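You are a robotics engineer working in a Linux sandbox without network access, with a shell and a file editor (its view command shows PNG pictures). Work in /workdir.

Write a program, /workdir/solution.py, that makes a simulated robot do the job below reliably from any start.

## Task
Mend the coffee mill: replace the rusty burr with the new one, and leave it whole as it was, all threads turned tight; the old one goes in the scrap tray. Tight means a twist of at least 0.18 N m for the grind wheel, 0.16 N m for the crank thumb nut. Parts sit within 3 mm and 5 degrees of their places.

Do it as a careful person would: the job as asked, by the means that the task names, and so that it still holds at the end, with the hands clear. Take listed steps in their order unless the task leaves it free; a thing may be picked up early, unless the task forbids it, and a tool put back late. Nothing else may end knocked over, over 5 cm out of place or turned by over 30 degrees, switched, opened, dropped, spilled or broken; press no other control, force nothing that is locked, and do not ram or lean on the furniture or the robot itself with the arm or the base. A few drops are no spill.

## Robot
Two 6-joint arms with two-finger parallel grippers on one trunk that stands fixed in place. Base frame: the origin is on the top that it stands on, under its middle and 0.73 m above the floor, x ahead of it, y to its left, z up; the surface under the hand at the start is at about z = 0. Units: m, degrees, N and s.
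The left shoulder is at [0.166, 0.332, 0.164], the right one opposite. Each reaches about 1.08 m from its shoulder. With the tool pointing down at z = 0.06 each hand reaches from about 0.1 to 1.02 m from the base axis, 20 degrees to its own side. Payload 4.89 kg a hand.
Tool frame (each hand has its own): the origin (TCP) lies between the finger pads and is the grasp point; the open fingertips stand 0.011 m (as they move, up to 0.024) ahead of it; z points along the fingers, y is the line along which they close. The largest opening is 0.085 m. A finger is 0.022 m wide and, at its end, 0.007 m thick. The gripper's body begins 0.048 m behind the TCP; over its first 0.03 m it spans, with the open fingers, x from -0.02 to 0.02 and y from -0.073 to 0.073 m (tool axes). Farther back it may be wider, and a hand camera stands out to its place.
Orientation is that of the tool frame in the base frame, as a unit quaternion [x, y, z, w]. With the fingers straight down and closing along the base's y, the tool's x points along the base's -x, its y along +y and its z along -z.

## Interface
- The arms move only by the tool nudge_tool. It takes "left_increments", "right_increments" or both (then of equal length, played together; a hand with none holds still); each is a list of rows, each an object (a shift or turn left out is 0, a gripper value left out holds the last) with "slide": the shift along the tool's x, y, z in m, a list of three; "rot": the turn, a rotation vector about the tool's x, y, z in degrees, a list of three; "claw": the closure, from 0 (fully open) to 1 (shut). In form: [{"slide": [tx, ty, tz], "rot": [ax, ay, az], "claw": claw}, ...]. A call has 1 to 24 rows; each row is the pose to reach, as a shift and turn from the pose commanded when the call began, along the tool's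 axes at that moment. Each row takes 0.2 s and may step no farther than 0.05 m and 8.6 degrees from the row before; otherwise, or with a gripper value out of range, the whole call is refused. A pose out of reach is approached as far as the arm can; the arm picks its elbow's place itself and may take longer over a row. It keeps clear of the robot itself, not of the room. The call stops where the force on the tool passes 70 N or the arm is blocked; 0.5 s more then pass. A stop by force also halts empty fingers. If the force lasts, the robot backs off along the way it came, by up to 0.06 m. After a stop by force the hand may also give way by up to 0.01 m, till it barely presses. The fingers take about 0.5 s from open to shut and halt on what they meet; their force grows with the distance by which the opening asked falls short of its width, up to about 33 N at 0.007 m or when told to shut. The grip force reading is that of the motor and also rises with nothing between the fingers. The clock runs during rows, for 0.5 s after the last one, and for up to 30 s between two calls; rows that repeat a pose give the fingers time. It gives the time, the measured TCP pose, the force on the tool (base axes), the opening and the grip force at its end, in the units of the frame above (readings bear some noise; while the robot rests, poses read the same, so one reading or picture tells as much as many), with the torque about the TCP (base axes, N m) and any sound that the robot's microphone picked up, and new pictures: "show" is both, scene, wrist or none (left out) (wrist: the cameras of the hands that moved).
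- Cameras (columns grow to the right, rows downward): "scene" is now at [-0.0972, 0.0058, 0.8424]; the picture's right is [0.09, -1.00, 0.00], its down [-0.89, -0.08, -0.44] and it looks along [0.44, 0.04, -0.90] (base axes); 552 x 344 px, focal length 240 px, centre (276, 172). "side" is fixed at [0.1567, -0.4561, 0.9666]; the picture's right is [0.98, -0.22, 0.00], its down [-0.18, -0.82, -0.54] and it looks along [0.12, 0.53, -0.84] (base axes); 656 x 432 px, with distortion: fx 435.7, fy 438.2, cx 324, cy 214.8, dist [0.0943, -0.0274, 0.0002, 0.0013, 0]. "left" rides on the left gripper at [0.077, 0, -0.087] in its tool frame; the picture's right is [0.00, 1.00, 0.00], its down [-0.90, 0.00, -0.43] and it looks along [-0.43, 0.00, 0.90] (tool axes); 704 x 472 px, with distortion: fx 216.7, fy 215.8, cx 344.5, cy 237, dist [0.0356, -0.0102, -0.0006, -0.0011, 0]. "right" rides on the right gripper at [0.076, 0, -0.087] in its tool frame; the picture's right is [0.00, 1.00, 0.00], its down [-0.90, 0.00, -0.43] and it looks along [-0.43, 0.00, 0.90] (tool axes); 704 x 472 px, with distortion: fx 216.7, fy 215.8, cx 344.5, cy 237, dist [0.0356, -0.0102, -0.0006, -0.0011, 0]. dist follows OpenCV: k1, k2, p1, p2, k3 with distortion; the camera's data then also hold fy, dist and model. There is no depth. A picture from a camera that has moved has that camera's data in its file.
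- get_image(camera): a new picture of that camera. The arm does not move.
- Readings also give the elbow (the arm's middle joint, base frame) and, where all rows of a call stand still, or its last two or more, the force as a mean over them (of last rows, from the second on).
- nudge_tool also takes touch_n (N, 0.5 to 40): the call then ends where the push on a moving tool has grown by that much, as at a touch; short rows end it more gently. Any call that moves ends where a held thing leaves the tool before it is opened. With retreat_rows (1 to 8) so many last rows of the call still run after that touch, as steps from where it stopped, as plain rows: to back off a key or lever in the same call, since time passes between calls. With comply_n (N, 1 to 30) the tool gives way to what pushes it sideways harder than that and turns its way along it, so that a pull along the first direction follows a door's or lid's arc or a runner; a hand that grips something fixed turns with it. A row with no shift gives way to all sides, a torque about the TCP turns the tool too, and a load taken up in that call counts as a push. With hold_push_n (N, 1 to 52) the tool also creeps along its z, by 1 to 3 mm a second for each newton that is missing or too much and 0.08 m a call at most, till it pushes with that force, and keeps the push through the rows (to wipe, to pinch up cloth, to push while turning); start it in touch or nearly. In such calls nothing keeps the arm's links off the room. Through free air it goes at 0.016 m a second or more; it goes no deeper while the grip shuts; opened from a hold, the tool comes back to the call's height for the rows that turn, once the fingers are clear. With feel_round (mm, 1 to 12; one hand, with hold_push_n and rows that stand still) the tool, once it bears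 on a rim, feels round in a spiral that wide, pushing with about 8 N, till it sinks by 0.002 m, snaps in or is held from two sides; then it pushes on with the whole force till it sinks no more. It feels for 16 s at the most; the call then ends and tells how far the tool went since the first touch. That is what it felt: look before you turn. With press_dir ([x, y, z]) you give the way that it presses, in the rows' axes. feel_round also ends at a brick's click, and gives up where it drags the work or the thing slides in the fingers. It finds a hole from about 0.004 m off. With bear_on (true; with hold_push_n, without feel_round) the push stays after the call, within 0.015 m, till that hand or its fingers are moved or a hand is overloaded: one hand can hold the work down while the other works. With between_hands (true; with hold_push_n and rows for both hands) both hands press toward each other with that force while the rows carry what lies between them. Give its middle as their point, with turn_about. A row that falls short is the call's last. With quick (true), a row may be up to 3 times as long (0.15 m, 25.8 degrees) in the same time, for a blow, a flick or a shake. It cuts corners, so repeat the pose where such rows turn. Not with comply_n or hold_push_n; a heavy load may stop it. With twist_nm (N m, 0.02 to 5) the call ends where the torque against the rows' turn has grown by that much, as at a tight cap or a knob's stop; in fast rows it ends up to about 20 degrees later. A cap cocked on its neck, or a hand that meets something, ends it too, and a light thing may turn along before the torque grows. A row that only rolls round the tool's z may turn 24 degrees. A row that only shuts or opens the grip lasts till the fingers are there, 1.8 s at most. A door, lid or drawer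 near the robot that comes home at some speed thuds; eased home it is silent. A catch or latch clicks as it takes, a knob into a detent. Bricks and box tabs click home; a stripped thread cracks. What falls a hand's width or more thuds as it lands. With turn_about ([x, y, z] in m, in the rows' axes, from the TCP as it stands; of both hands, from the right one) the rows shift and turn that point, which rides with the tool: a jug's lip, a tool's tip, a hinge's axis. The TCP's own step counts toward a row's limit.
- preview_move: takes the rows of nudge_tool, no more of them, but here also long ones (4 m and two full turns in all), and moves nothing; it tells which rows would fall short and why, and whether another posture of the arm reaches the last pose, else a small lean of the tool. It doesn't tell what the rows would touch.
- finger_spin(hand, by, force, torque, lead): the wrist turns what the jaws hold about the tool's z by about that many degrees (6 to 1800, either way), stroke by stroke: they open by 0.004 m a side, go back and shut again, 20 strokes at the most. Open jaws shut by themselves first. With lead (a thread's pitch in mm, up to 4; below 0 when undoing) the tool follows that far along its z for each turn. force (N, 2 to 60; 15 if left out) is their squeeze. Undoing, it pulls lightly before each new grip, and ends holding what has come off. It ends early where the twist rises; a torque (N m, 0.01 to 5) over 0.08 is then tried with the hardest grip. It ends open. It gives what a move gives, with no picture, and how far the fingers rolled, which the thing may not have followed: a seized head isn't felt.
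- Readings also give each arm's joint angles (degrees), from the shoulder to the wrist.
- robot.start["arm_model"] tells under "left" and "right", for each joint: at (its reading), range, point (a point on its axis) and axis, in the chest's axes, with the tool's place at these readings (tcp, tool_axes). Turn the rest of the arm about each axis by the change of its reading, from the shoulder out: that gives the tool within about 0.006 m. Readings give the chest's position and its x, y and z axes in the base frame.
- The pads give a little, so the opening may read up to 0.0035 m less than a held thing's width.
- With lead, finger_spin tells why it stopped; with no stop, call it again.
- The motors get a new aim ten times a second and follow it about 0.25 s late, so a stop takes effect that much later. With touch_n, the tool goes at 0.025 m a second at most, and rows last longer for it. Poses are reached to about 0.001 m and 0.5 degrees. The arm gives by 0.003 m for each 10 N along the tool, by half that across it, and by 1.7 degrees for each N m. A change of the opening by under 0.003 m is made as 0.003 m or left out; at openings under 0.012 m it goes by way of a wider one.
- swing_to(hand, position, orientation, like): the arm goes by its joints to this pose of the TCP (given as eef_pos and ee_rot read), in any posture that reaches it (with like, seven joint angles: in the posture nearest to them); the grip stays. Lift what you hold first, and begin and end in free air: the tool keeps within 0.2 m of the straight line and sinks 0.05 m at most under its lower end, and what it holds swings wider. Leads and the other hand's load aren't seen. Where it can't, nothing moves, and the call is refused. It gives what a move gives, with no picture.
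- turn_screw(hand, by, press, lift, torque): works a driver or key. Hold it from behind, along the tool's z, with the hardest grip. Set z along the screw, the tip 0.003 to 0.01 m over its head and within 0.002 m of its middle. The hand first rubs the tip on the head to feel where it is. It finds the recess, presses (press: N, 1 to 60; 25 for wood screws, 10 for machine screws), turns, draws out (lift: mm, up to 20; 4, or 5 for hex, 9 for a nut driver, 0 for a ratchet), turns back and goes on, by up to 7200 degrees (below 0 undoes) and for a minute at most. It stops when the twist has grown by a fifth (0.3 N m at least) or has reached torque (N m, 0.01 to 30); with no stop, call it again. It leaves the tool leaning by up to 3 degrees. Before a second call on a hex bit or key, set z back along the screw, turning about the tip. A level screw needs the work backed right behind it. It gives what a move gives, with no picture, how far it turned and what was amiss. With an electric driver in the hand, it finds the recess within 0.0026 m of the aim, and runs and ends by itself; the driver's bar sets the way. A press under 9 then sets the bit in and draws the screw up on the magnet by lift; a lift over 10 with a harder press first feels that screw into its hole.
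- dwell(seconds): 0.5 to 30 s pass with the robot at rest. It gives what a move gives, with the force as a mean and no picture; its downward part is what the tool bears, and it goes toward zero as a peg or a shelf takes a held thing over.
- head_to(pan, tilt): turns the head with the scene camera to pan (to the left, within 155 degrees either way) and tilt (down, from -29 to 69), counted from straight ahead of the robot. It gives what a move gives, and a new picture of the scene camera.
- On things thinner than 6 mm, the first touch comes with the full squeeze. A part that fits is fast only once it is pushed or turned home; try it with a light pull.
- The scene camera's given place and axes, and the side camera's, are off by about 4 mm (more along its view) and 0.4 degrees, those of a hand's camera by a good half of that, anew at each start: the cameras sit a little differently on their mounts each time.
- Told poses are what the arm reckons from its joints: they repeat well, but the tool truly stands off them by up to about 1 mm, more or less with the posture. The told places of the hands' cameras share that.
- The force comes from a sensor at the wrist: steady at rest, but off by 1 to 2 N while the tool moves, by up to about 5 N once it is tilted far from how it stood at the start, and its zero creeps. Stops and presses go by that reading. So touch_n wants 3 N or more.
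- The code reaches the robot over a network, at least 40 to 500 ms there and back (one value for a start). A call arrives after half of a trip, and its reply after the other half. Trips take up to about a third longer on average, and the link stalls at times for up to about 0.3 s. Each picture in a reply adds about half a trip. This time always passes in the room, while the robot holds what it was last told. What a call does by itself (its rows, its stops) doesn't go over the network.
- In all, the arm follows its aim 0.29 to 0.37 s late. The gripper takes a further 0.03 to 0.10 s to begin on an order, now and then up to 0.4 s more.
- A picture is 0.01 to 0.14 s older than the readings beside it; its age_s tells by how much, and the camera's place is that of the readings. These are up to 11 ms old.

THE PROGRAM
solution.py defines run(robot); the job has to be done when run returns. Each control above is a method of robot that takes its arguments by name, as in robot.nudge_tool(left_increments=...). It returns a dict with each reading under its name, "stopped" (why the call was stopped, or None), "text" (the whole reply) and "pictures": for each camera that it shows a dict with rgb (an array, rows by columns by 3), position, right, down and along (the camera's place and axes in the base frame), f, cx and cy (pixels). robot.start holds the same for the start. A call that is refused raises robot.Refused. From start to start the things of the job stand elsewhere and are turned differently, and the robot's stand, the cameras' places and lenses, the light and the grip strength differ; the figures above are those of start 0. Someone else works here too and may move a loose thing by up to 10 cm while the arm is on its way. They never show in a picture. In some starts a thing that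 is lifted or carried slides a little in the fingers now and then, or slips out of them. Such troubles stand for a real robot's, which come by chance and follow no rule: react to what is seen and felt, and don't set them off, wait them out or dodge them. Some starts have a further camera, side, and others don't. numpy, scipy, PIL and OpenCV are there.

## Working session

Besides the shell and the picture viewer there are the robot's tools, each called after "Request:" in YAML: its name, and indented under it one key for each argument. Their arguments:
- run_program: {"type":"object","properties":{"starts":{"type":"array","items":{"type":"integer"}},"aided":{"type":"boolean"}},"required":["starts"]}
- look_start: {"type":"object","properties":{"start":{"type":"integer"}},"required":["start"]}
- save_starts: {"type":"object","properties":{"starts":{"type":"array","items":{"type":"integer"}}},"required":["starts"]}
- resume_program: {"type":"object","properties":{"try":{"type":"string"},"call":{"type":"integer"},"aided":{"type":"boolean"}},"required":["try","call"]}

Start 0 reads:
time: 0.0
left_eef_pos: [0.4451, 0.6745, 0.44]
left_ee_rot: [0.0, 1.0, 0.0, 0.001]
left_force: [-0.1, -0.2, 0.1]
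left_moment: [0.01, -0.01, -0.02]
left_width: 0.0853
left_gripper_force: 0.0
left_joint angles: [-50.4, -5.3, 0.0, 81.3, 76.1, 89.9, -50.4]
left_elbow: [0.0412, 0.385, 0.587]
right_eef_pos: [0.3821, 0.0648, 0.4108]
right_ee_rot: [-0.002, 1.0, 0.0, 0.001]
right_force: [0.0, -0.1, -0.1]
right_moment: [0.02, 0.0, 0.0]
right_width: 0.0853
right_gripper_force: 0.1
right_joint angles: [43.1, 11.0, 0.0, 68.5, 79.6, 90.0, 42.9]
right_elbow: [0.114, -0.3601, 0.5811]
chest position: [0.0, -0.0001, 0.1639]
chest axes: [[1.0, -0.0004, 0.0], [0.0004, 1.0, 0.0], [0.0, 0.0, 1.0]]
head pan, tilt: [5.2, 63.6]
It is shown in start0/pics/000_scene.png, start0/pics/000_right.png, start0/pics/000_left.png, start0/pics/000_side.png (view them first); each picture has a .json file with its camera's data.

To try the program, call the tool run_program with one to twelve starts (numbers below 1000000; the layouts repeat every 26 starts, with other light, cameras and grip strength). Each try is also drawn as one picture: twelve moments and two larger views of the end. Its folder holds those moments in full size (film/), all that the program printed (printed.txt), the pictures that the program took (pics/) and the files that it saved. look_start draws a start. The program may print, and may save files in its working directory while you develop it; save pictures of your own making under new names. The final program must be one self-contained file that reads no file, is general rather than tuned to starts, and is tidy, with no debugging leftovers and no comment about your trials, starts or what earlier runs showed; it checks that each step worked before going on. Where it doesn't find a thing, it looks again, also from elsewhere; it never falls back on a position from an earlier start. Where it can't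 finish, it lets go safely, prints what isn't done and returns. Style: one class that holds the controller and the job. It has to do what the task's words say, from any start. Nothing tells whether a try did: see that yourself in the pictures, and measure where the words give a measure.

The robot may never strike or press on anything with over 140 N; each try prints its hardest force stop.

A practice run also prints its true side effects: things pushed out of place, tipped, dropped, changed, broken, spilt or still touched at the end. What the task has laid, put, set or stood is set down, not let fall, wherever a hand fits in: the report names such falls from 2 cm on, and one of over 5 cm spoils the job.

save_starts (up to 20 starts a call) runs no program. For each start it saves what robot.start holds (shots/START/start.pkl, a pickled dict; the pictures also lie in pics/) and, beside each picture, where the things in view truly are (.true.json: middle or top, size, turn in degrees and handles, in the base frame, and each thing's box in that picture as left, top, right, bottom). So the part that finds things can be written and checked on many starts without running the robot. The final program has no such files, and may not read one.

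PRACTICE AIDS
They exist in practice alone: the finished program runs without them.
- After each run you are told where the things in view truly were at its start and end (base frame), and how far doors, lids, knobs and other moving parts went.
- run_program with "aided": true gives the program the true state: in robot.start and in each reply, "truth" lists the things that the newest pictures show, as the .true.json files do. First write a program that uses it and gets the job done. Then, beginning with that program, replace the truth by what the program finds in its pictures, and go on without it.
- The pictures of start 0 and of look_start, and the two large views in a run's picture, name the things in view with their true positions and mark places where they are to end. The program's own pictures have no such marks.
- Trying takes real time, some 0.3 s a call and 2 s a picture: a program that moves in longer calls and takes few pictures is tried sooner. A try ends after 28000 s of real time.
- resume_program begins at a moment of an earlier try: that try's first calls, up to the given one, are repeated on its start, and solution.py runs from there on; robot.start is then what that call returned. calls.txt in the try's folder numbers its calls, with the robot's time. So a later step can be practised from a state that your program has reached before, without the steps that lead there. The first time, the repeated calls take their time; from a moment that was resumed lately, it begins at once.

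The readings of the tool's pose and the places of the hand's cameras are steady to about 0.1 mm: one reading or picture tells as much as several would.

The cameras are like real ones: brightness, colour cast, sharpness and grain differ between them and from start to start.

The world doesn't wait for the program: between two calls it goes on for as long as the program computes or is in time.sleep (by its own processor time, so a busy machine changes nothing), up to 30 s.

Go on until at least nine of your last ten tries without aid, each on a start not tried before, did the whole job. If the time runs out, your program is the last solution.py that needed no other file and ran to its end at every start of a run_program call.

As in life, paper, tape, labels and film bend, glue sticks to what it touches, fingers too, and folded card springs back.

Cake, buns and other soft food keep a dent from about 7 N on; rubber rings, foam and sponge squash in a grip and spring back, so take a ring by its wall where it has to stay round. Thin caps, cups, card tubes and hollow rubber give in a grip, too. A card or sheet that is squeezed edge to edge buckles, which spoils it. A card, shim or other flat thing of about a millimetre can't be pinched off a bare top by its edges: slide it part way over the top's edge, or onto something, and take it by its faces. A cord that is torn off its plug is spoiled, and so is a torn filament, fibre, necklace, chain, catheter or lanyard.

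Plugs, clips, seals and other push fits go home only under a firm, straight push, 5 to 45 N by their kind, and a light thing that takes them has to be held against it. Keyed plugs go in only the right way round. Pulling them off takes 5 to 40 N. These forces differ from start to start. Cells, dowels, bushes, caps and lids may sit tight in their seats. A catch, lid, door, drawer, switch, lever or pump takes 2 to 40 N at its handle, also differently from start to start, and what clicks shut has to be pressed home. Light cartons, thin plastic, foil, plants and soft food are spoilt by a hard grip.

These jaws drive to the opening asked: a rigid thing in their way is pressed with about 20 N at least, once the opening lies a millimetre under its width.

```bash
cd /workdir; ls -laR . | head -50; for f in start0/pics/*.json; do echo $f; cat $f; echo; done; nproc; free -g; python3 -c "import cv2, scipy, numpy, sys; print(cv2.__version__, scipy.__version__, numpy.__version__, sys.version)"; pip list 2>/dev/null
```

```text
.:
total 16
drwxr-xr-x  4 agent agent 4096 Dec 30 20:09 .
drwxr-xr-x 22 root  root  4096 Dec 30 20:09 ..
drwxr-xr-x  2 agent agent 4096 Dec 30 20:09 pics
drwxr-xr-x  3 agent agent 4096 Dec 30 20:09 start0

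./pics:
total 8
drwxr-xr-x 2 agent agent 4096 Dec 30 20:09 .
drwxr-xr-x 4 agent agent 4096 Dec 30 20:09 ..

./start0:
total 12
drwxr-xr-x 3 agent agent 4096 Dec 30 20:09 .
drwxr-xr-x 4 agent agent 4096 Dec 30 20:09 ..
drwxr-xr-x 2 agent agent 4096 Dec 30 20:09 pics

./start0/pics:
total 1528
drwxr-xr-x 2 agent agent   4096 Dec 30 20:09 .
drwxr-xr-x 3 agent agent   4096 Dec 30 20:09 ..
-rw-r--r-- 1 agent agent    277 Jan  1  1970 000_left.json
-rw-r--r-- 1 agent agent 470869 Jan  1  1970 000_left.png
-rw-r--r-- 1 agent agent    275 Jan  1  1970 000_right.json
-rw-r--r-- 1 agent agent 355809 Jan  1  1970 000_right.png
-rw-r--r-- 1 agent agent    197 Jan  1  1970 000_scene.json
-rw-r--r-- 1 agent agent 315496 Jan  1  1970 000_scene.png
-rw-r--r-- 1 agent agent    276 Jan  1  1970 000_side.json
-rw-r--r-- 1 agent agent 391182 Jan  1  1970 000_side.png
start0/pics/000_left.json
{"position": [0.3683, 0.6749, 0.5266], "right": [0.0004, 1.0, -0.0001], "down": [0.9015, -0.0004, 0.4328], "along": [0.4328, -0.0003, -0.9015], "f": 216.7, "cx": 344.5, "cy": 237.0, "fy": 215.8, "dist": [0.0356, -0.0102, -0.0006, -0.0011, 0], "model": "radial", "age_s": 0.038}
start0/pics/000_right.json
{"position": [0.3062, 0.0643, 0.4986], "right": [-0.0027, 1.0, 0.0006], "down": [0.9016, 0.0021, 0.4327], "along": [0.4327, 0.0016, -0.9016], "f": 216.7, "cx": 344.5, "cy": 237.0, "fy": 215.8, "dist": [0.0356, -0.0102, -0.0006, -0.0011, 0], "model": "radial", "age_s": 0.026}
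start0/pics/000_scene.json
{"position": [-0.0972, 0.0058, 0.8424], "right": [0.0903, -0.9959, 0.0], "down": [-0.8919, -0.0809, -0.4448], "along": [0.443, 0.0402, -0.8956], "f": 240.0, "cx": 276.0, "cy": 172.0, "age_s": 0.05}
start0/pics/000_side.json
{"position": [0.1567, -0.4561, 0.9666], "right": [0.9757, -0.2193, 0.0], "down": [-0.1846, -0.821, -0.5402], "along": [0.1185, 0.5271, -0.8415], "f": 435.7, "cx": 324.0, "cy": 214.8, "fy": 438.2, "dist": [0.0943, -0.0274, 0.0002, 0.0013, 0], "model": "radial", "age_s": 0.053}
2
               total        used        free      shared  buff/cache   available
Mem:               3           0           3           0           0           3
Swap:              0           0           0
4.12.0 1.16.1 2.3.5 3.13.15 (main, Aug  5 2026, 12:25:43) [GCC 15.3.0]
```

View /workdir/start0/pics/000_scene.png

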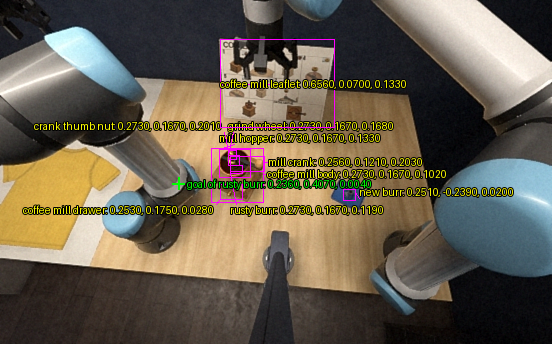

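View /workdir/start0/pics/000_right.png

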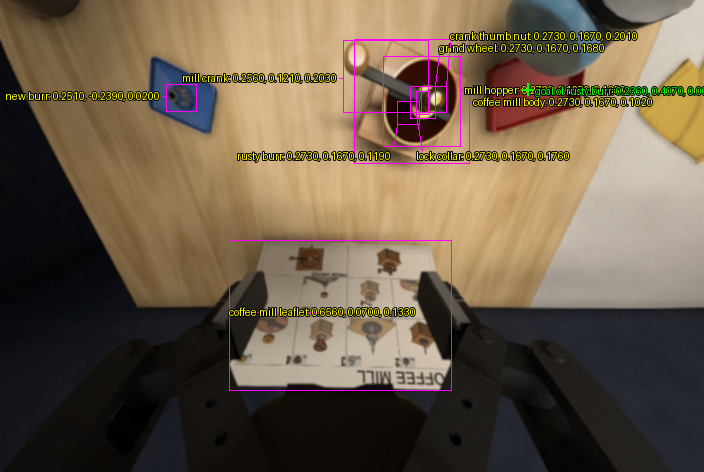

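View /workdir/start0/pics/000_left.png

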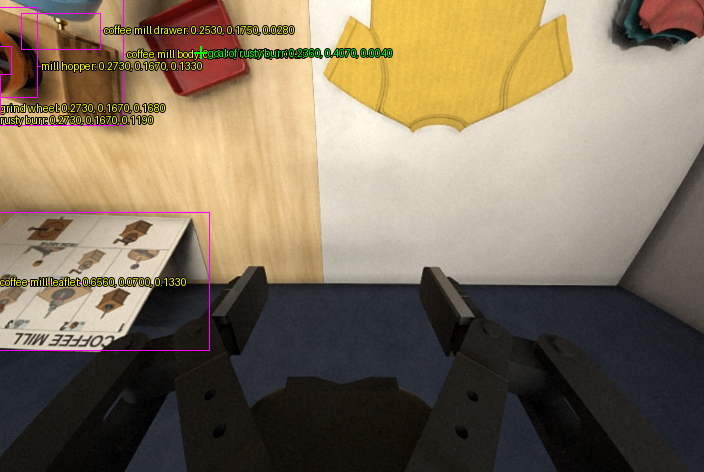

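View /workdir/start0/pics/000_side.png

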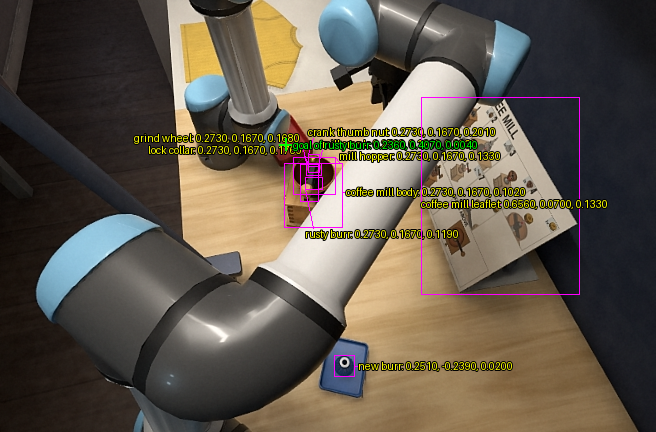

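Request:
save_starts:
  starts: [0,1,2,3,4,5,6,7,8,9,10,11,12]

```text
shots/0: start.pkl, pics/000_scene.true.json, pics/000_right.true.json, pics/000_left.true.json, pics/000_side.true.json
shots/1: start.pkl, pics/000_scene.true.json, pics/000_right.true.json, pics/000_left.true.json, pics/000_side.true.json
shots/2: start.pkl, pics/000_scene.true.json, pics/000_right.true.json, pics/000_left.true.json, pics/000_side.true.json
shots/3: start.pkl, pics/000_scene.true.json, pics/000_right.true.json, pics/000_left.true.json, pics/000_side.true.json
shots/4: start.pkl, pics/000_scene.true.json, pics/000_right.true.json, pics/000_left.true.json, pics/000_side.true.json
shots/5: start.pkl, pics/000_scene.true.json, pics/000_right.true.json, pics/000_left.true.json, pics/000_side.true.json
shots/6: start.pkl, pics/000_scene.true.json, pics/000_right.true.json, pics/000_left.true.json, pics/000_side.true.json
shots/7: start.pkl, pics/000_scene.true.json, pics/000_right.true.json, pics/000_left.true.json, pics/000_side.true.json
shots/8: start.pkl, pics/000_scene.true.json, pics/000_right.true.json, pics/000_left.true.json, pics/000_side.true.json
shots/9: start.pkl, pics/000_scene.true.json, pics/000_right.true.json, pics/000_left.true.json, pics/000_side.true.json
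shots/10: start.pkl, pics/000_scene.true.json, pics/000_right.true.json, pics/000_left.true.json, pics/000_side.true.json
shots/11: start.pkl, pics/000_scene.true.json, pics/000_right.true.json, pics/000_left.true.json, pics/000_side.true.json
shots/12: start.pkl, pics/000_scene.true.json, pics/000_right.true.json, pics/000_left.true.json, pics/000_side.true.json
```

Request:
save_starts:
  starts: [13,14,15,16,17,18,19,20,21,22,23,24,25]

```text
shots/13: start.pkl, pics/000_scene.true.json, pics/000_right.true.json, pics/000_left.true.json, pics/000_side.true.json
shots/14: start.pkl, pics/000_scene.true.json, pics/000_right.true.json, pics/000_left.true.json, pics/000_side.true.json
shots/15: start.pkl, pics/000_scene.true.json, pics/000_right.true.json, pics/000_left.true.json, pics/000_side.true.json
shots/16: start.pkl, pics/000_scene.true.json, pics/000_right.true.json, pics/000_left.true.json, pics/000_side.true.json
shots/17: start.pkl, pics/000_scene.true.json, pics/000_right.true.json, pics/000_left.true.json, pics/000_side.true.json
shots/18: start.pkl, pics/000_scene.true.json, pics/000_right.true.json, pics/000_left.true.json, pics/000_side.true.json
shots/19: start.pkl, pics/000_scene.true.json, pics/000_right.true.json, pics/000_left.true.json, pics/000_side.true.json
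shots/20: start.pkl, pics/000_scene.true.json, pics/000_right.true.json, pics/000_left.true.json, pics/000_side.true.json
shots/21: start.pkl, pics/000_scene.true.json, pics/000_right.true.json, pics/000_left.true.json, pics/000_side.true.json
shots/22: start.pkl, pics/000_scene.true.json, pics/000_right.true.json, pics/000_left.true.json, pics/000_side.true.json
shots/23: start.pkl, pics/000_scene.true.json, pics/000_right.true.json, pics/000_left.true.json, pics/000_side.true.json
shots/24: start.pkl, pics/000_scene.true.json, pics/000_right.true.json, pics/000_left.true.json, pics/000_side.true.json
shots/25: start.pkl, pics/000_scene.true.json, pics/000_right.true.json, pics/000_left.true.json, pics/000_side.true.json
```

```bash
cd /workdir; ls -R shots/0 shots/1; cat shots/0/pics/000_right.true.json; echo; python3 -c "
import pickle
d=pickle.load(open('shots/0/start.pkl','rb'))
for k,v in d.items():
    if k=='pictures':
        print(k,{c:{kk:(vv if kk!='rgb' else vv.shape) for kk,vv in p.items()} for c,p in v.items()})
    else: print(k,repr(v))
"
```

```text
shots/0:
pics
start.pkl

shots/0/pics:
000_left.json
000_left.png
000_left.true.json
000_right.json
000_right.png
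000_right.true.json
000_scene.json
000_scene.png
000_scene.true.json
000_side.json
000_side.png
000_side.true.json

shots/1:
pics
start.pkl

shots/1/pics:
000_left.json
000_left.png
000_left.true.json
000_right.json
000_right.png
000_right.true.json
000_scene.json
000_scene.png
000_scene.true.json
000_side.json
000_side.png
000_side.true.json
{"time_s": 0.0, "things": [{"name": "coffee mill body", "centre": [0.273, 0.167, 0.102], "size": [0.13, 0.13, 0.204], "yaw": -110.0, "tilt": 0, "foot_top_z": [0.0, 0.204], "box": [354, 39, 469, 163]}, {"name": "new burr", "centre": [0.251, -0.239, 0.02], "size": [0.042, 0.04, 0.031], "yaw": -114.0, "tilt": 0, "foot_top_z": [0.004, 0.035], "box": [166, 84, 196, 111]}, {"name": "mill hopper", "centre": [0.273, 0.167, 0.133], "size": [0.1, 0.1, 0.06], "yaw": -110.0, "tilt": 0, "foot_top_z": [0.103, 0.163], "box": [383, 56, 460, 146]}, {"name": "lock collar", "centre": [0.273, 0.167, 0.176], "size": [0.023, 0.023, 0.009], "yaw": -110.0, "tilt": 0, "foot_top_z": [0.172, 0.181], "box": [416, 91, 429, 114]}, {"name": "mill crank", "centre": [0.256, 0.121, 0.203], "size": [0.119, 0.026, 0.045], "yaw": -110.0, "tilt": 0, "foot_top_z": [0.181, 0.226], "box": [343, 40, 428, 112]}, {"name": "grind wheel", "centre": [0.273, 0.167, 0.168], "size": [0.034, 0.032, 0.009], "yaw": -110.0, "tilt": 0, "foot_top_z": [0.163, 0.172], "box": [410, 86, 435, 118]}, {"name": "crank thumb nut", "centre": [0.273, 0.167, 0.201], "size": [0.024, 0.023, 0.017], "yaw": -110.0, "tilt": 0, "foot_top_z": [0.193, 0.21], "box": [421, 86, 446, 112]}, {"name": "rusty burr", "centre": [0.273, 0.167, 0.119], "size": [0.042, 0.04, 0.031], "yaw": -110.0, "tilt": 0, "foot_top_z": [0.103, 0.134], "box": [397, 101, 419, 124]}, {"name": "cmill scrap", "top": [0.236, 0.407, 0.004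], "size": [0.144, 0.104], "yaw": -73.0}, {"name": "coffee mill drawer", "centre": [0.253, 0.175, 0.028], "handles": [[0.201, 0.194, 0.033]], "moves": "slides", "axis": [-0.94, 0.35, 0.0], "now": 0.0, "shut_open": [0.0, 0.06]}, {"name": "coffee mill leaflet", "centre": [0.656, 0.07, 0.133], "size": [0.42, 0.193, 0.265], "yaw": -92.0, "tilt": 0, "foot_top_z": [0.0, 0.265], "box": [229, 240, 451, 390]}]}
stopped None
text 'time: 0.0\nleft_eef_pos: [0.4451, 0.6745, 0.44]\nleft_ee_rot: [0.0, 1.0, 0.0, 0.001]\nleft_force: [-0.1, -0.2, 0.1]\nleft_moment: [0.01, -0.01, -0.02]\nleft_width: 0.0853\nleft_gripper_force: 0.0\nleft_joint angles: [-50.4, -5.3, 0.0, 81.3, 76.1, 89.9, -50.4]\nleft_elbow: [0.0412, 0.385, 0.587]\nright_eef_pos: [0.3821, 0.0648, 0.4108]\nright_ee_rot: [-0.002, 1.0, 0.0, 0.001]\nright_force: [0.0, -0.1, -0.1]\nright_moment: [0.02, 0.0, 0.0]\nright_width: 0.0853\nright_gripper_force: 0.1\nright_joint angles: [43.1, 11.0, 0.0, 68.5, 79.6, 90.0, 42.9]\nright_elbow: [0.114, -0.3601, 0.5811]\nchest position: [0.0, -0.0001, 0.1639]\nchest axes: [[1.0, -0.0004, 0.0], [0.0004, 1.0, 0.0], [0.0, 0.0, 1.0]]\nhead pan, tilt: [5.2, 63.6]'
time 0.0
left_eef_pos [0.4451, 0.6745, 0.44]
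left_ee_rot [0.0, 1.0, 0.0, 0.001]
left_force [-0.1, -0.2, 0.1]
left_moment [0.01, -0.01, -0.02]
left_width 0.0853
left_gripper_force 0.0
left_joint angles [-50.4, -5.3, 0.0, 81.3, 76.1, 89.9, -50.4]
left_elbow [0.0412, 0.385, 0.587]
right_eef_pos [0.3821, 0.0648, 0.4108]
right_ee_rot [-0.002, 1.0, 0.0, 0.001]
right_force [0.0, -0.1, -0.1]
right_moment [0.02, 0.0, 0.0]
right_width 0.0853
right_gripper_force 0.1
right_joint angles [43.1, 11.0, 0.0, 68.5, 79.6, 90.0, 42.9]
right_elbow [0.114, -0.3601, 0.5811]
chest position [0.0, -0.0001, 0.1639]
chest axes [[1.0, -0.0004, 0.0], [0.0004, 1.0, 0.0], [0.0, 0.0, 1.0]]
head pan, tilt [5.2, 63.6]
pictures {'scene': {'position': array([-0.0972,  0.0058,  0.8424]), 'right': array([ 0.0903, -0.9959,  0.    ]), 'down': array([-0.8919, -0.0809, -0.4448]), 'along': array([ 0.443 ,  0.0402, -0.8956]), 'f': 240.0, 'cx': 276.0, 'cy': 172.0, 'age_s': 0.05, 'rgb': (344, 552, 3)}, 'right': {'position': array([0.3062, 0.0643, 0.4986]), 'right': array([-2.7e-03,  1.0e+00,  6.0e-04]), 'down': array([0.9016, 0.0021, 0.4327]), 'along': array([ 0.4327,  0.0016, -0.9016]), 'f': 216.7, 'cx': 344.5, 'cy': 237.0, 'fy': 215.8, 'dist': array([ 0.0356, -0.0102, -0.0006, -0.0011,  0.    ]), 'model': 'radial', 'age_s': 0.026, 'rgb': (472, 704, 3)}, 'left': {'position': array([0.3683, 0.6749, 0.5266]), 'right': array([ 4.e-04,  1.e+00, -1.e-04]), 'down': array([ 9.015e-01, -4.000e-04,  4.328e-01]), 'along': array([ 4.328e-01, -3.000e-04, -9.015e-01]), 'f': 216.7, 'cx': 344.5, 'cy': 237.0, 'fy': 215.8, 'dist': array([ 0.0356, -0.0102, -0.0006, -0.0011,  0.    ]), 'model': 'radial', 'age_s': 0.038, 'rgb': (472, 704, 3)}, 'side': {'position': array([ 0.1567, -0.4561,  0.9666]), 'right': array([ 0.9757, -0.2193,  0.    ]), 'down': array([-0.1846, -0.821 , -0.5402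]), 'along': array([ 0.1185,  0.5271, -0.8415]), 'f': 435.7, 'cx': 324.0, 'cy': 214.8, 'fy': 438.2, 'dist': array([ 0.0943, -0.0274,  0.0002,  0.0013,  0.    ]), 'model': 'radial', 'age_s': 0.053, 'rgb': (432, 656, 3)}}
arm_model {'left': {'at': [-50.43, -5.27, 0.01, 81.29, 76.06, 89.93, -50.44], 'range': [[-170.0, 170.0], [-95.0, 112.0], [0.0, 0.0], [2.0, 164.0], [-66.0, 273.0], [-170.0, 170.0], [-175.0, 175.0]], 'point': [[0.06, 0.42, 0.0], [0.1664, 0.3321, 0.0], [0.1664, 0.3321, 0.0], [0.0405, 0.3855, 0.4232], [0.2829, 0.6787, 0.5179], [0.3808, 0.5978, 0.5179], [0.4446, 0.6748, 0.418]], 'axis': [[0.0, 0.0, -1.0], [-0.7708, 0.6371, 0.0], [0.0, 0.0, 0.0], [-0.7708, 0.6371, 0.0], [0.7708, -0.6371, 0.0], [0.6371, 0.7708, 0.0007], [-0.0013, 0.0002, 1.0]], 'slides': [False, False, False, False, False, False, False], 'tcp': [0.4448, 0.6748, 0.276], 'tool_axes': [[-1.0, 0.0002, -0.0013], [0.0002, 1.0, -0.0002], [0.0013, -0.0002, -1.0]]}, 'right': {'at': [43.12, 10.98, 0.0, 68.53, 79.59, 90.02, 42.94], 'range': [[-170.0, 170.0], [-95.0, 112.0], [0.0, 0.0], [2.0, 164.0], [-66.0, 273.0], [-170.0, 170.0], [-175.0, 175.0]], 'point': [[0.06, -0.42, 0.0], [-0.0343, -0.3193, 0.0], [-0.0343, -0.3193, 0.0], [0.1143, -0.3596, 0.4173], [0.3957, -0.0961, 0.4886], [0.3089, -0.0034, 0.4886], [0.382, 0.065, 0.3887]], 'axis': [[0.0, 0.0, 1.0], [-0.6835, 0.73, 0.0], [0.0, 0.0, 0.0], [-0.6835, 0.73, 0.0], [0.6835, -0.73, 0.0], [-0.73, -0.6835, -0.0013], [0.0012, 0.0006, -1.0]], 'slides': [False, False, False, False, False, False, False], 'tcp': [0.3822, 0.0651, 0.2467], 'tool_axes': [[-1.0, -0.003, -0.0012], [-0.003, 1.0, 0.0006], [0.0012, 0.0006, -1.0]]}}
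```

```bash
cd /workdir; cat > dump.py <<'E'
import json,pickle,glob,sys
for s in range(26):
    d=pickle.load(open(f'shots/{s}/start.pkl','rb'))
    T={}
    for f in glob.glob(f'shots/{s}/pics/*.true.json'):
        for t in json.load(open(f))['things']: T[t['name']]=t
    print('==',s,'L',d['left_eef_pos'],'R',d['right_eef_pos'],d['head pan, tilt'],d['chest position'],list(d['pictures']))
    for n in sorted(T):
        t=T[n]
        print('   ',n,t.get('centre',t.get('top')),t.get('size'),t.get('yaw'),t.get('foot_top_z',''))
E
python3 dump.py | head -150
```

```text
== 0 L [0.4451, 0.6745, 0.44] R [0.3821, 0.0648, 0.4108] [5.2, 63.6] [0.0, -0.0001, 0.1639] ['scene', 'right', 'left', 'side']
    cmill scrap [0.236, 0.407, 0.004] [0.144, 0.104] -73.0 
    coffee mill body [0.273, 0.167, 0.102] [0.13, 0.13, 0.204] -110.0 [0.0, 0.204]
    coffee mill drawer [0.253, 0.175, 0.028] None None 
    coffee mill leaflet [0.656, 0.07, 0.133] [0.42, 0.193, 0.265] -92.0 [0.0, 0.265]
    crank thumb nut [0.273, 0.167, 0.201] [0.024, 0.023, 0.017] -110.0 [0.193, 0.21]
    grind wheel [0.273, 0.167, 0.168] [0.034, 0.032, 0.009] -110.0 [0.163, 0.172]
    lock collar [0.273, 0.167, 0.176] [0.023, 0.023, 0.009] -110.0 [0.172, 0.181]
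    mill crank [0.256, 0.121, 0.203] [0.119, 0.026, 0.045] -110.0 [0.181, 0.226]
    mill hopper [0.273, 0.167, 0.133] [0.1, 0.1, 0.06] -110.0 [0.103, 0.163]
    new burr [0.251, -0.239, 0.02] [0.042, 0.04, 0.031] -114.0 [0.004, 0.035]
    rusty burr [0.273, 0.167, 0.119] [0.042, 0.04, 0.031] -110.0 [0.103, 0.134]
== 1 L [0.4397, 0.5061, 0.3793] R [0.3827, 0.0666, 0.3807] [15.5, 63.5] [0.0, -0.0001, 0.1639] ['scene', 'right', 'left', 'side']
    cmill scrap [0.233, 0.384, 0.004] [0.144, 0.104] -101.0 
    coffee mill body [0.283, 0.18, 0.102] [0.13, 0.13, 0.204] -112.0 [0.0, 0.204]
    coffee mill drawer [0.263, 0.188, 0.028] None None 
    coffee mill leaflet [0.632, 0.172, 0.133] [0.42, 0.193, 0.265] -95.0 [0.0, 0.265]
    crank thumb nut [0.283, 0.18, 0.201] [0.024, 0.023, 0.017] -112.0 [0.193, 0.21]
    grind wheel [0.283, 0.18, 0.168] [0.034, 0.032, 0.009] -112.0 [0.163, 0.172]
    lock collar [0.283, 0.18, 0.176] [0.023, 0.023, 0.009] -112.0 [0.172, 0.181]
    mill crank [0.264, 0.134, 0.203] [0.119, 0.026, 0.045] -112.0 [0.181, 0.226]
    mill hopper [0.283, 0.18, 0.133] [0.1, 0.1, 0.06] -112.0 [0.103, 0.163]
    new burr [0.213, -0.283, 0.02] [0.042, 0.04, 0.031] -93.0 [0.004, 0.035]
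    rusty burr [0.283, 0.18, 0.119] [0.042, 0.04, 0.031] -112.0 [0.103, 0.134]
    scrap tray [0.233, 0.384, 0.015] [0.15, 0.11, 0.03] -101.0 [0.0, 0.03]
== 2 L [0.4449, 0.166, 0.4139] R [0.4949, -0.2641, 0.4354] [-13.0, 66.3] [-0.0002, -0.0002, 0.1639] ['scene', 'right', 'left', 'side']
    cmill scrap [0.278, 0.256, 0.004] [0.144, 0.104] -79.0 
    coffee mill body [0.18, -0.05, 0.102] [0.13, 0.13, 0.204] -80.0 [0.0, 0.204]
    coffee mill leaflet [0.643, 0.026, 0.133] [0.42, 0.193, 0.265] -95.0 [0.0, 0.265]
    crank thumb nut [0.18, -0.05, 0.201] [0.024, 0.023, 0.017] -80.0 [0.193, 0.21]
    grind wheel [0.18, -0.05, 0.168] [0.034, 0.032, 0.009] -80.0 [0.163, 0.172]
    mill crank [0.189, -0.099, 0.203] [0.119, 0.026, 0.045] -80.0 [0.181, 0.226]
    mill hopper [0.18, -0.05, 0.133] [0.1, 0.1, 0.06] -80.0 [0.103, 0.163]
    new burr [0.207, -0.473, 0.02] [0.042, 0.04, 0.031] -59.0 [0.004, 0.035]
    rusty burr [0.18, -0.05, 0.119] [0.042, 0.04, 0.031] -80.0 [0.103, 0.134]
    scrap tray [0.278, 0.256, 0.015] [0.15, 0.11, 0.03] -79.0 [0.0, 0.03]
== 3 L [0.471, 0.0588, 0.4415] R [0.5136, -0.3688, 0.4489] [-13.5, 59.7] [-0.0, 0.0003, 0.1641] ['scene', 'right', 'left', 'side']
    cmill scrap [0.239, 0.301, 0.004] [0.144, 0.104] -71.0 
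    coffee mill body [0.196, -0.099, 0.102] [0.13, 0.13, 0.204] -76.0 [0.0, 0.204]
    coffee mill leaflet [0.639, -0.029, 0.133] [0.42, 0.193, 0.265] -90.0 [0.0, 0.265]
    crank thumb nut [0.196, -0.099, 0.201] [0.024, 0.023, 0.017] -76.0 [0.193, 0.21]
    grind wheel [0.196, -0.099, 0.168] [0.034, 0.032, 0.009] -76.0 [0.163, 0.172]
    mill crank [0.208, -0.147, 0.203] [0.119, 0.026, 0.045] -76.0 [0.181, 0.226]
    mill hopper [0.196, -0.099, 0.133] [0.1, 0.1, 0.06] -76.0 [0.103, 0.163]
    new burr [0.226, -0.408, 0.02] [0.042, 0.04, 0.031] -91.0 [0.004, 0.035]
    rusty burr [0.196, -0.099, 0.119] [0.042, 0.04, 0.031] -76.0 [0.103, 0.134]
== 4 L [0.4688, 0.0755, 0.3846] R [0.4347, -0.3548, 0.461] [2.8, 60.2] [0.0001, -0.0001, 0.164] ['scene', 'right', 'left', 'side']
    cmill scrap [0.274, 0.375, 0.004] [0.144, 0.104] -60.0 
    coffee mill body [0.368, -0.18, 0.102] [0.13, 0.13, 0.204] -93.0 [0.0, 0.204]
    coffee mill leaflet [0.62, 0.079, 0.133] [0.42, 0.193, 0.265] -100.0 [0.0, 0.265]
    crank thumb nut [0.368, -0.18, 0.201] [0.024, 0.023, 0.017] -93.0 [0.193, 0.21]
    grind wheel [0.368, -0.18, 0.168] [0.034, 0.032, 0.009] -93.0 [0.163, 0.172]
    lock collar [0.368, -0.18, 0.176] [0.023, 0.023, 0.009] -93.0 [0.172, 0.181]
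    mill crank [0.366, -0.23, 0.203] [0.119, 0.026, 0.045] -93.0 [0.181, 0.226]
    mill hopper [0.368, -0.18, 0.133] [0.1, 0.1, 0.06] -93.0 [0.103, 0.163]
    new burr [0.259, -0.331, 0.02] [0.042, 0.04, 0.031] -107.0 [0.004, 0.035]
    rusty burr [0.368, -0.18, 0.119] [0.042, 0.04, 0.031] -93.0 [0.103, 0.134]
== 5 L [0.5823, 0.2189, 0.3679] R [0.4214, -0.2173, 0.4519] [14.2, 62.4] [-0.0, -0.0001, 0.164] ['scene', 'right', 'left', 'side']
    cmill scrap [0.24, 0.424, 0.004] [0.144, 0.104] -103.0 
    coffee mill body [0.277, -0.079, 0.102] [0.13, 0.13, 0.204] -72.0 [0.0, 0.204]
    coffee mill leaflet [0.618, 0.053, 0.133] [0.42, 0.193, 0.265] -87.0 [0.0, 0.265]
    crank thumb nut [0.277, -0.079, 0.201] [0.024, 0.023, 0.017] -72.0 [0.193, 0.21]
    grind wheel [0.277, -0.079, 0.168] [0.034, 0.032, 0.009] -72.0 [0.163, 0.172]
    lock collar [0.277, -0.08, 0.176] [0.023, 0.023, 0.009] -72.0 [0.172, 0.181]
    mill crank [0.293, -0.126, 0.203] [0.119, 0.026, 0.045] -72.0 [0.181, 0.226]
    mill hopper [0.277, -0.079, 0.133] [0.1, 0.1, 0.06] -72.0 [0.103, 0.163]
    new burr [0.243, -0.288, 0.02] [0.042, 0.04, 0.031] -68.0 [0.004, 0.035]
    rusty burr [0.277, -0.079, 0.119] [0.042, 0.04, 0.031] -72.0 [0.103, 0.134]
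== 6 L [0.469, 0.0737, 0.4609] R [0.4453, -0.3405, 0.4432] [0.5, 62.9] [0.0, -0.0, 0.1641] ['scene', 'right', 'left', 'side']
    cmill scrap [0.224, 0.386, 0.004] [0.144, 0.104] -114.0 
    coffee mill body [0.329, -0.139, 0.102] [0.13, 0.13, 0.204] -67.0 [0.0, 0.204]
    coffee mill leaflet [0.626, 0.046, 0.133] [0.42, 0.193, 0.265] -93.0 [0.0, 0.265]
    crank thumb nut [0.329, -0.139, 0.201] [0.024, 0.023, 0.017] -67.0 [0.193, 0.21]
    grind wheel [0.329, -0.139, 0.168] [0.034, 0.032, 0.009] -67.0 [0.163, 0.172]
    lock collar [0.329, -0.139, 0.176] [0.023, 0.023, 0.009] -67.0 [0.172, 0.181]
    mill crank [0.349, -0.185, 0.203] [0.119, 0.026, 0.045] -67.0 [0.181, 0.226]
    mill hopper [0.329, -0.139, 0.133] [0.1, 0.1, 0.06] -67.0 [0.103, 0.163]
    new burr [0.257, -0.342, 0.02] [0.042, 0.04, 0.031] -74.0 [0.004, 0.035]
    rusty burr [0.329, -0.139, 0.119] [0.042, 0.04, 0.031] -67.0 [0.103, 0.134]
== 7 L [0.4602, 0.1163, 0.3838] R [0.4305, -0.1995, 0.4656] [9.9, 66.6] [-0.0, -0.0001, 0.164] ['scene', 'right', 'left', 'side']
    cmill scrap [0.283, 0.352, 0.004] [0.144, 0.104] -89.0 
    coffee mill body [0.23, -0.083, 0.102] [0.13, 0.13, 0.204] -144.0 [0.0, 0.204]
    coffee mill leaflet [0.648, 0.066, 0.133] [0.42, 0.193, 0.265] -88.0 [0.0, 0.265]
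    crank thumb nut [0.23, -0.083, 0.201] [0.024, 0.023, 0.017] -144.0 [0.193, 0.21]
    grind wheel [0.23, -0.083, 0.168] [0.034, 0.032, 0.009] -144.0 [0.163, 0.172]
    lock collar [0.23, -0.084, 0.176] [0.023, 0.023, 0.009] -144.0 [0.172, 0.181]
    mill crank [0.19, -0.112, 0.203] [0.119, 0.026, 0.045] -144.0 [0.181, 0.226]
    mill hopper [0.23, -0.083, 0.133] [0.1, 0.1, 0.06] -144.0 [0.103, 0.163]
    new burr [0.239, -0.302, 0.02] [0.042, 0.04, 0.031] -114.0 [0.004, 0.035]
    rusty burr [0.23, -0.083, 0.119] [0.042, 0.04, 0.031] -144.0 [0.103, 0.134]
== 8 L [0.4746, 0.0072, 0.4069] R [0.409, -0.4328, 0.4601] [-2.1, 64.3] [0.0, -0.0002, 0.164] ['scene', 'right', 'left', 'side']
    cmill scrap [0.218, 0.324, 0.004] [0.144, 0.104] -110.0 
    coffee mill body [0.294, -0.084, 0.062] [0.13, 0.13, 0.204] -178.0 [-0.027, 0.151]
    coffee mill drawer [0.292, -0.018, 0.101] None None 
    coffee mill leaflet [0.625, -0.093, 0.133] [0.42, 0.193, 0.265] -92.0 [0.0, 0.265]
    crank thumb nut [0.297, -0.18, 0.036] [0.024, 0.023, 0.017] 179.0 [0.022, 0.051]
    grind wheel [0.296, -0.147, 0.045] [0.034, 0.032, 0.009] -180.0 [0.027, 0.063]
    lock collar [0.296, -0.156, 0.043] [0.023, 0.023, 0.009] 180.0 [0.029, 0.057]
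    mill crank [0.247, -0.182, 0.032] [0.119, 0.026, 0.045] -179.0 [0.009, 0.055]
    mill hopper [0.295, -0.114, 0.053] [0.1, 0.1, 0.06] -178.0 [-0.003, 0.11]
    new burr [0.26, -0.367, 0.02] [0.042, 0.04, 0.031] -64.0 [0.004, 0.035]
== 9 L [0.4734, 0.0316, 0.4303] R [0.5503, -0.5083, 0.4126] [-4.4, 63.2] [-0.0001, -0.0001, 0.1641] ['scene', 'right', 'left', 'side']
    cmill scrap [0.245, 0.354, 0.004] [0.144, 0.104] -61.0 
    coffee mill body [0.33, -0.157, 0.102] [0.13, 0.13, 0.204] -69.0 [0.0, 0.204]
    coffee mill leaflet [0.621, 0.022, 0.133] [0.42, 0.193, 0.265] -97.0 [0.0, 0.265]
    crank thumb nut [0.33, -0.157, 0.201] [0.024, 0.023, 0.017] -69.0 [0.193, 0.21]
    grind wheel [0.33, -0.157, 0.168] [0.034, 0.032, 0.009] -69.0 [0.163, 0.172]
    lock collar [0.33, -0.157, 0.176] [0.023, 0.023, 0.009] -69.0 [0.172, 0.181]
    mill crank [0.348, -0.203, 0.203] [0.119, 0.026, 0.045] -69.0 [0.181, 0.226]
    mill hopper [0.33, -0.157, 0.133] [0.1, 0.1, 0.06] -69.0 [0.103, 0.163]
    new burr [0.254, -0.362, 0.02] [0.042, 0.04, 0.031] -126.0 [0.004, 0.035]
    rusty burr [0.33, -0.157, 0.119] [0.042, 0.04, 0.031] -69.0 [0.103, 0.134]
== 10 L [0.4722, -0.0505, 0.4249] R [0.3284, -0.455, 0.4273] [-0.4, 62.9] [-0.0, -0.0001, 0.1639] ['scene', 'right', 'left', 'side']
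    blue parts tray [0.265, -0.416, 0.006] [0.11, 0.09, 0.012] -104.0 [0.0, 0.012]
    cmill scrap [0.207, 0.271, 0.004] [0.144, 0.104] -99.0 
    coffee mill body [0.277, -0.172, 0.102] [0.13, 0.13, 0.204] -25.0 [0.0, 0.204]
    coffee mill leaflet [0.616, 0.033, 0.133] [0.42, 0.193, 0.265] -98.0 [0.0, 0.265]
    crank thumb nut [0.277, -0.172, 0.201] [0.024, 0.023, 0.017] -27.0 [0.193, 0.21]
    grind wheel [0.277, -0.172, 0.167] [0.034, 0.032, 0.009] -31.0 [0.163, 0.172]
    lock collar [0.277, -0.172, 0.176] [0.023, 0.023, 0.009] -23.0 [0.172, 0.181]
    mill crank [0.323, -0.191, 0.203] [0.119, 0.026, 0.045] -22.0 [0.181, 0.226]
    mill hopper [0.277, -0.172, 0.133] [0.1, 0.1, 0.06] -25.0 [0.103, 0.163]
    new burr [0.265, -0.416, 0.02] [0.042, 0.04, 0.031] -104.0 [0.004, 0.035]
    rusty burr [0.277, -0.172, 0.119] [0.042, 0.04, 0.031] -25.0 [0.103, 0.134]
== 11 L [0.4648, 0.0953, 0.3852] R [0.5656, -0.4396, 0.3844] [-9.5, 59.6] [-0.0001, -0.0, 0.1639] ['scene', 'right', 'left', 'side']
    cmill scrap [0.266, 0.286, 0.004] [0.144, 0.104] -86.0 
    coffee mill body [0.187, -0.087, 0.102] [0.13, 0.13, 0.204] -79.0 [0.0, 0.204]
    coffee mill leaflet [0.631, -0.07, 0.133] [0.42, 0.193, 0.265] -98.0 [0.0, 0.265]
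    crank thumb nut [0.187, -0.087, 0.201] [0.024, 0.023, 0.017] -79.0 [0.193, 0.21]
    grind wheel [0.187, -0.087, 0.168] [0.034, 0.032, 0.009] -79.0 [0.163, 0.172]
    lock collar [0.187, -0.087, 0.176] [0.023, 0.023, 0.009] -79.0 [0.172, 0.181]
    mill crank [0.197, -0.135, 0.203] [0.119, 0.026, 0.045] -79.0 [0.181, 0.226]
    mill hopper [0.187, -0.087, 0.133] [0.1, 0.1, 0.06] -79.0 [0.103, 0.163]
    new burr [0.226, -0.39, 0.02] [0.042, 0.04, 0.031] -59.0 [0.004, 0.035]
    rusty burr [0.187, -0.087, 0.119] [0.042, 0.04, 0.031] -79.0 [0.103, 0.134]
== 12 L [0.5392, 0.1564, 0.3812] R [0.5881, -0.2693, 0.3667] [30.7, 67.2] [-0.0001, 0.0, 0.164] ['scene', 'right', 'left', 'side']
    cmill scrap [0.256, 0.449, 0.004] [0.144, 0.104] -66.0 
    coffee mill body [0.175, -0.085, 0.102] [0.13, 0.13, 0.204] -128.0 [0.0, 0.204]
    coffee mill leaflet [0.656, 0.158, 0.133] [0.42, 0.193, 0.265] -89.0 [0.0, 0.265]
    crank thumb nut [0.175, -0.085, 0.201] [0.024, 0.023, 0.017] -128.0 [0.193, 0.21]
    grind wheel [0.175, -0.085, 0.168] [0.034, 0.032, 0.009] -128.0 [0.163, 0.172]
    mill crank [0.145, -0.124, 0.203] [0.119, 0.026, 0.045] -128.0 [0.181, 0.226]
    mill hopper [0.175, -0.085, 0.133] [0.1, 0.1, 0.06] -128.0 [0.103, 0.163]
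    new burr [0.258, -0.265, 0.02] [0.042, 0.04, 0.031] -88.0 [0.004, 0.035]
    rusty burr [0.175, -0.085, 0.119] [0.042, 0.04, 0.031] -128.0 [0.103, 0.134]
== 13 L [0.3888, 0.0056, 0.4676] R [0.4283, -0.5104, 0.4285] [0.4, 66.1] [-0.0, -0.0, 0.1642] ['scene', 'right', 'left', 'side']
    cmill scrap [0.234, 0.247, 0.004] [0.144, 0.104] -104.0 
    coffee mill body [0.223, -0.15, 0.102] [0.13, 0.13, 0.204] -86.0 [0.0, 0.204]
    crank thumb nut [0.223, -0.15, 0.201] [0.024, 0.023, 0.017] -86.0 [0.193, 0.21]
    grind wheel [0.223, -0.15, 0.168] [0.034, 0.032, 0.009] -86.0 [0.163, 0.172]
```

```bash
cd /workdir; python3 -c "
import pickle,numpy as np,cv2
for name,cam,rng in (('a','scene',range(0,12)),('b','scene',range(12,26)),('c','right',range(0,9))):
    ims=[]
    for s in rng:
        d=pickle.load(open(f'shots/{s}/start.pkl','rb'))
        im=d['pictures'][cam]['rgb'][:,:,::-1].copy()
        cv2.putText(im,str(s),(5,25),0,0.8,(0,255,0),2)
        ims.append(im)
    while len(ims)%3: ims.append(ims[0]*0)
    cv2.imwrite(f'/tmp/m_{name}.png',np.vstack([np.hstack(ims[i:i+3]) for i in range(0,len(ims),3)]))
"
```

```text
(no output)
```

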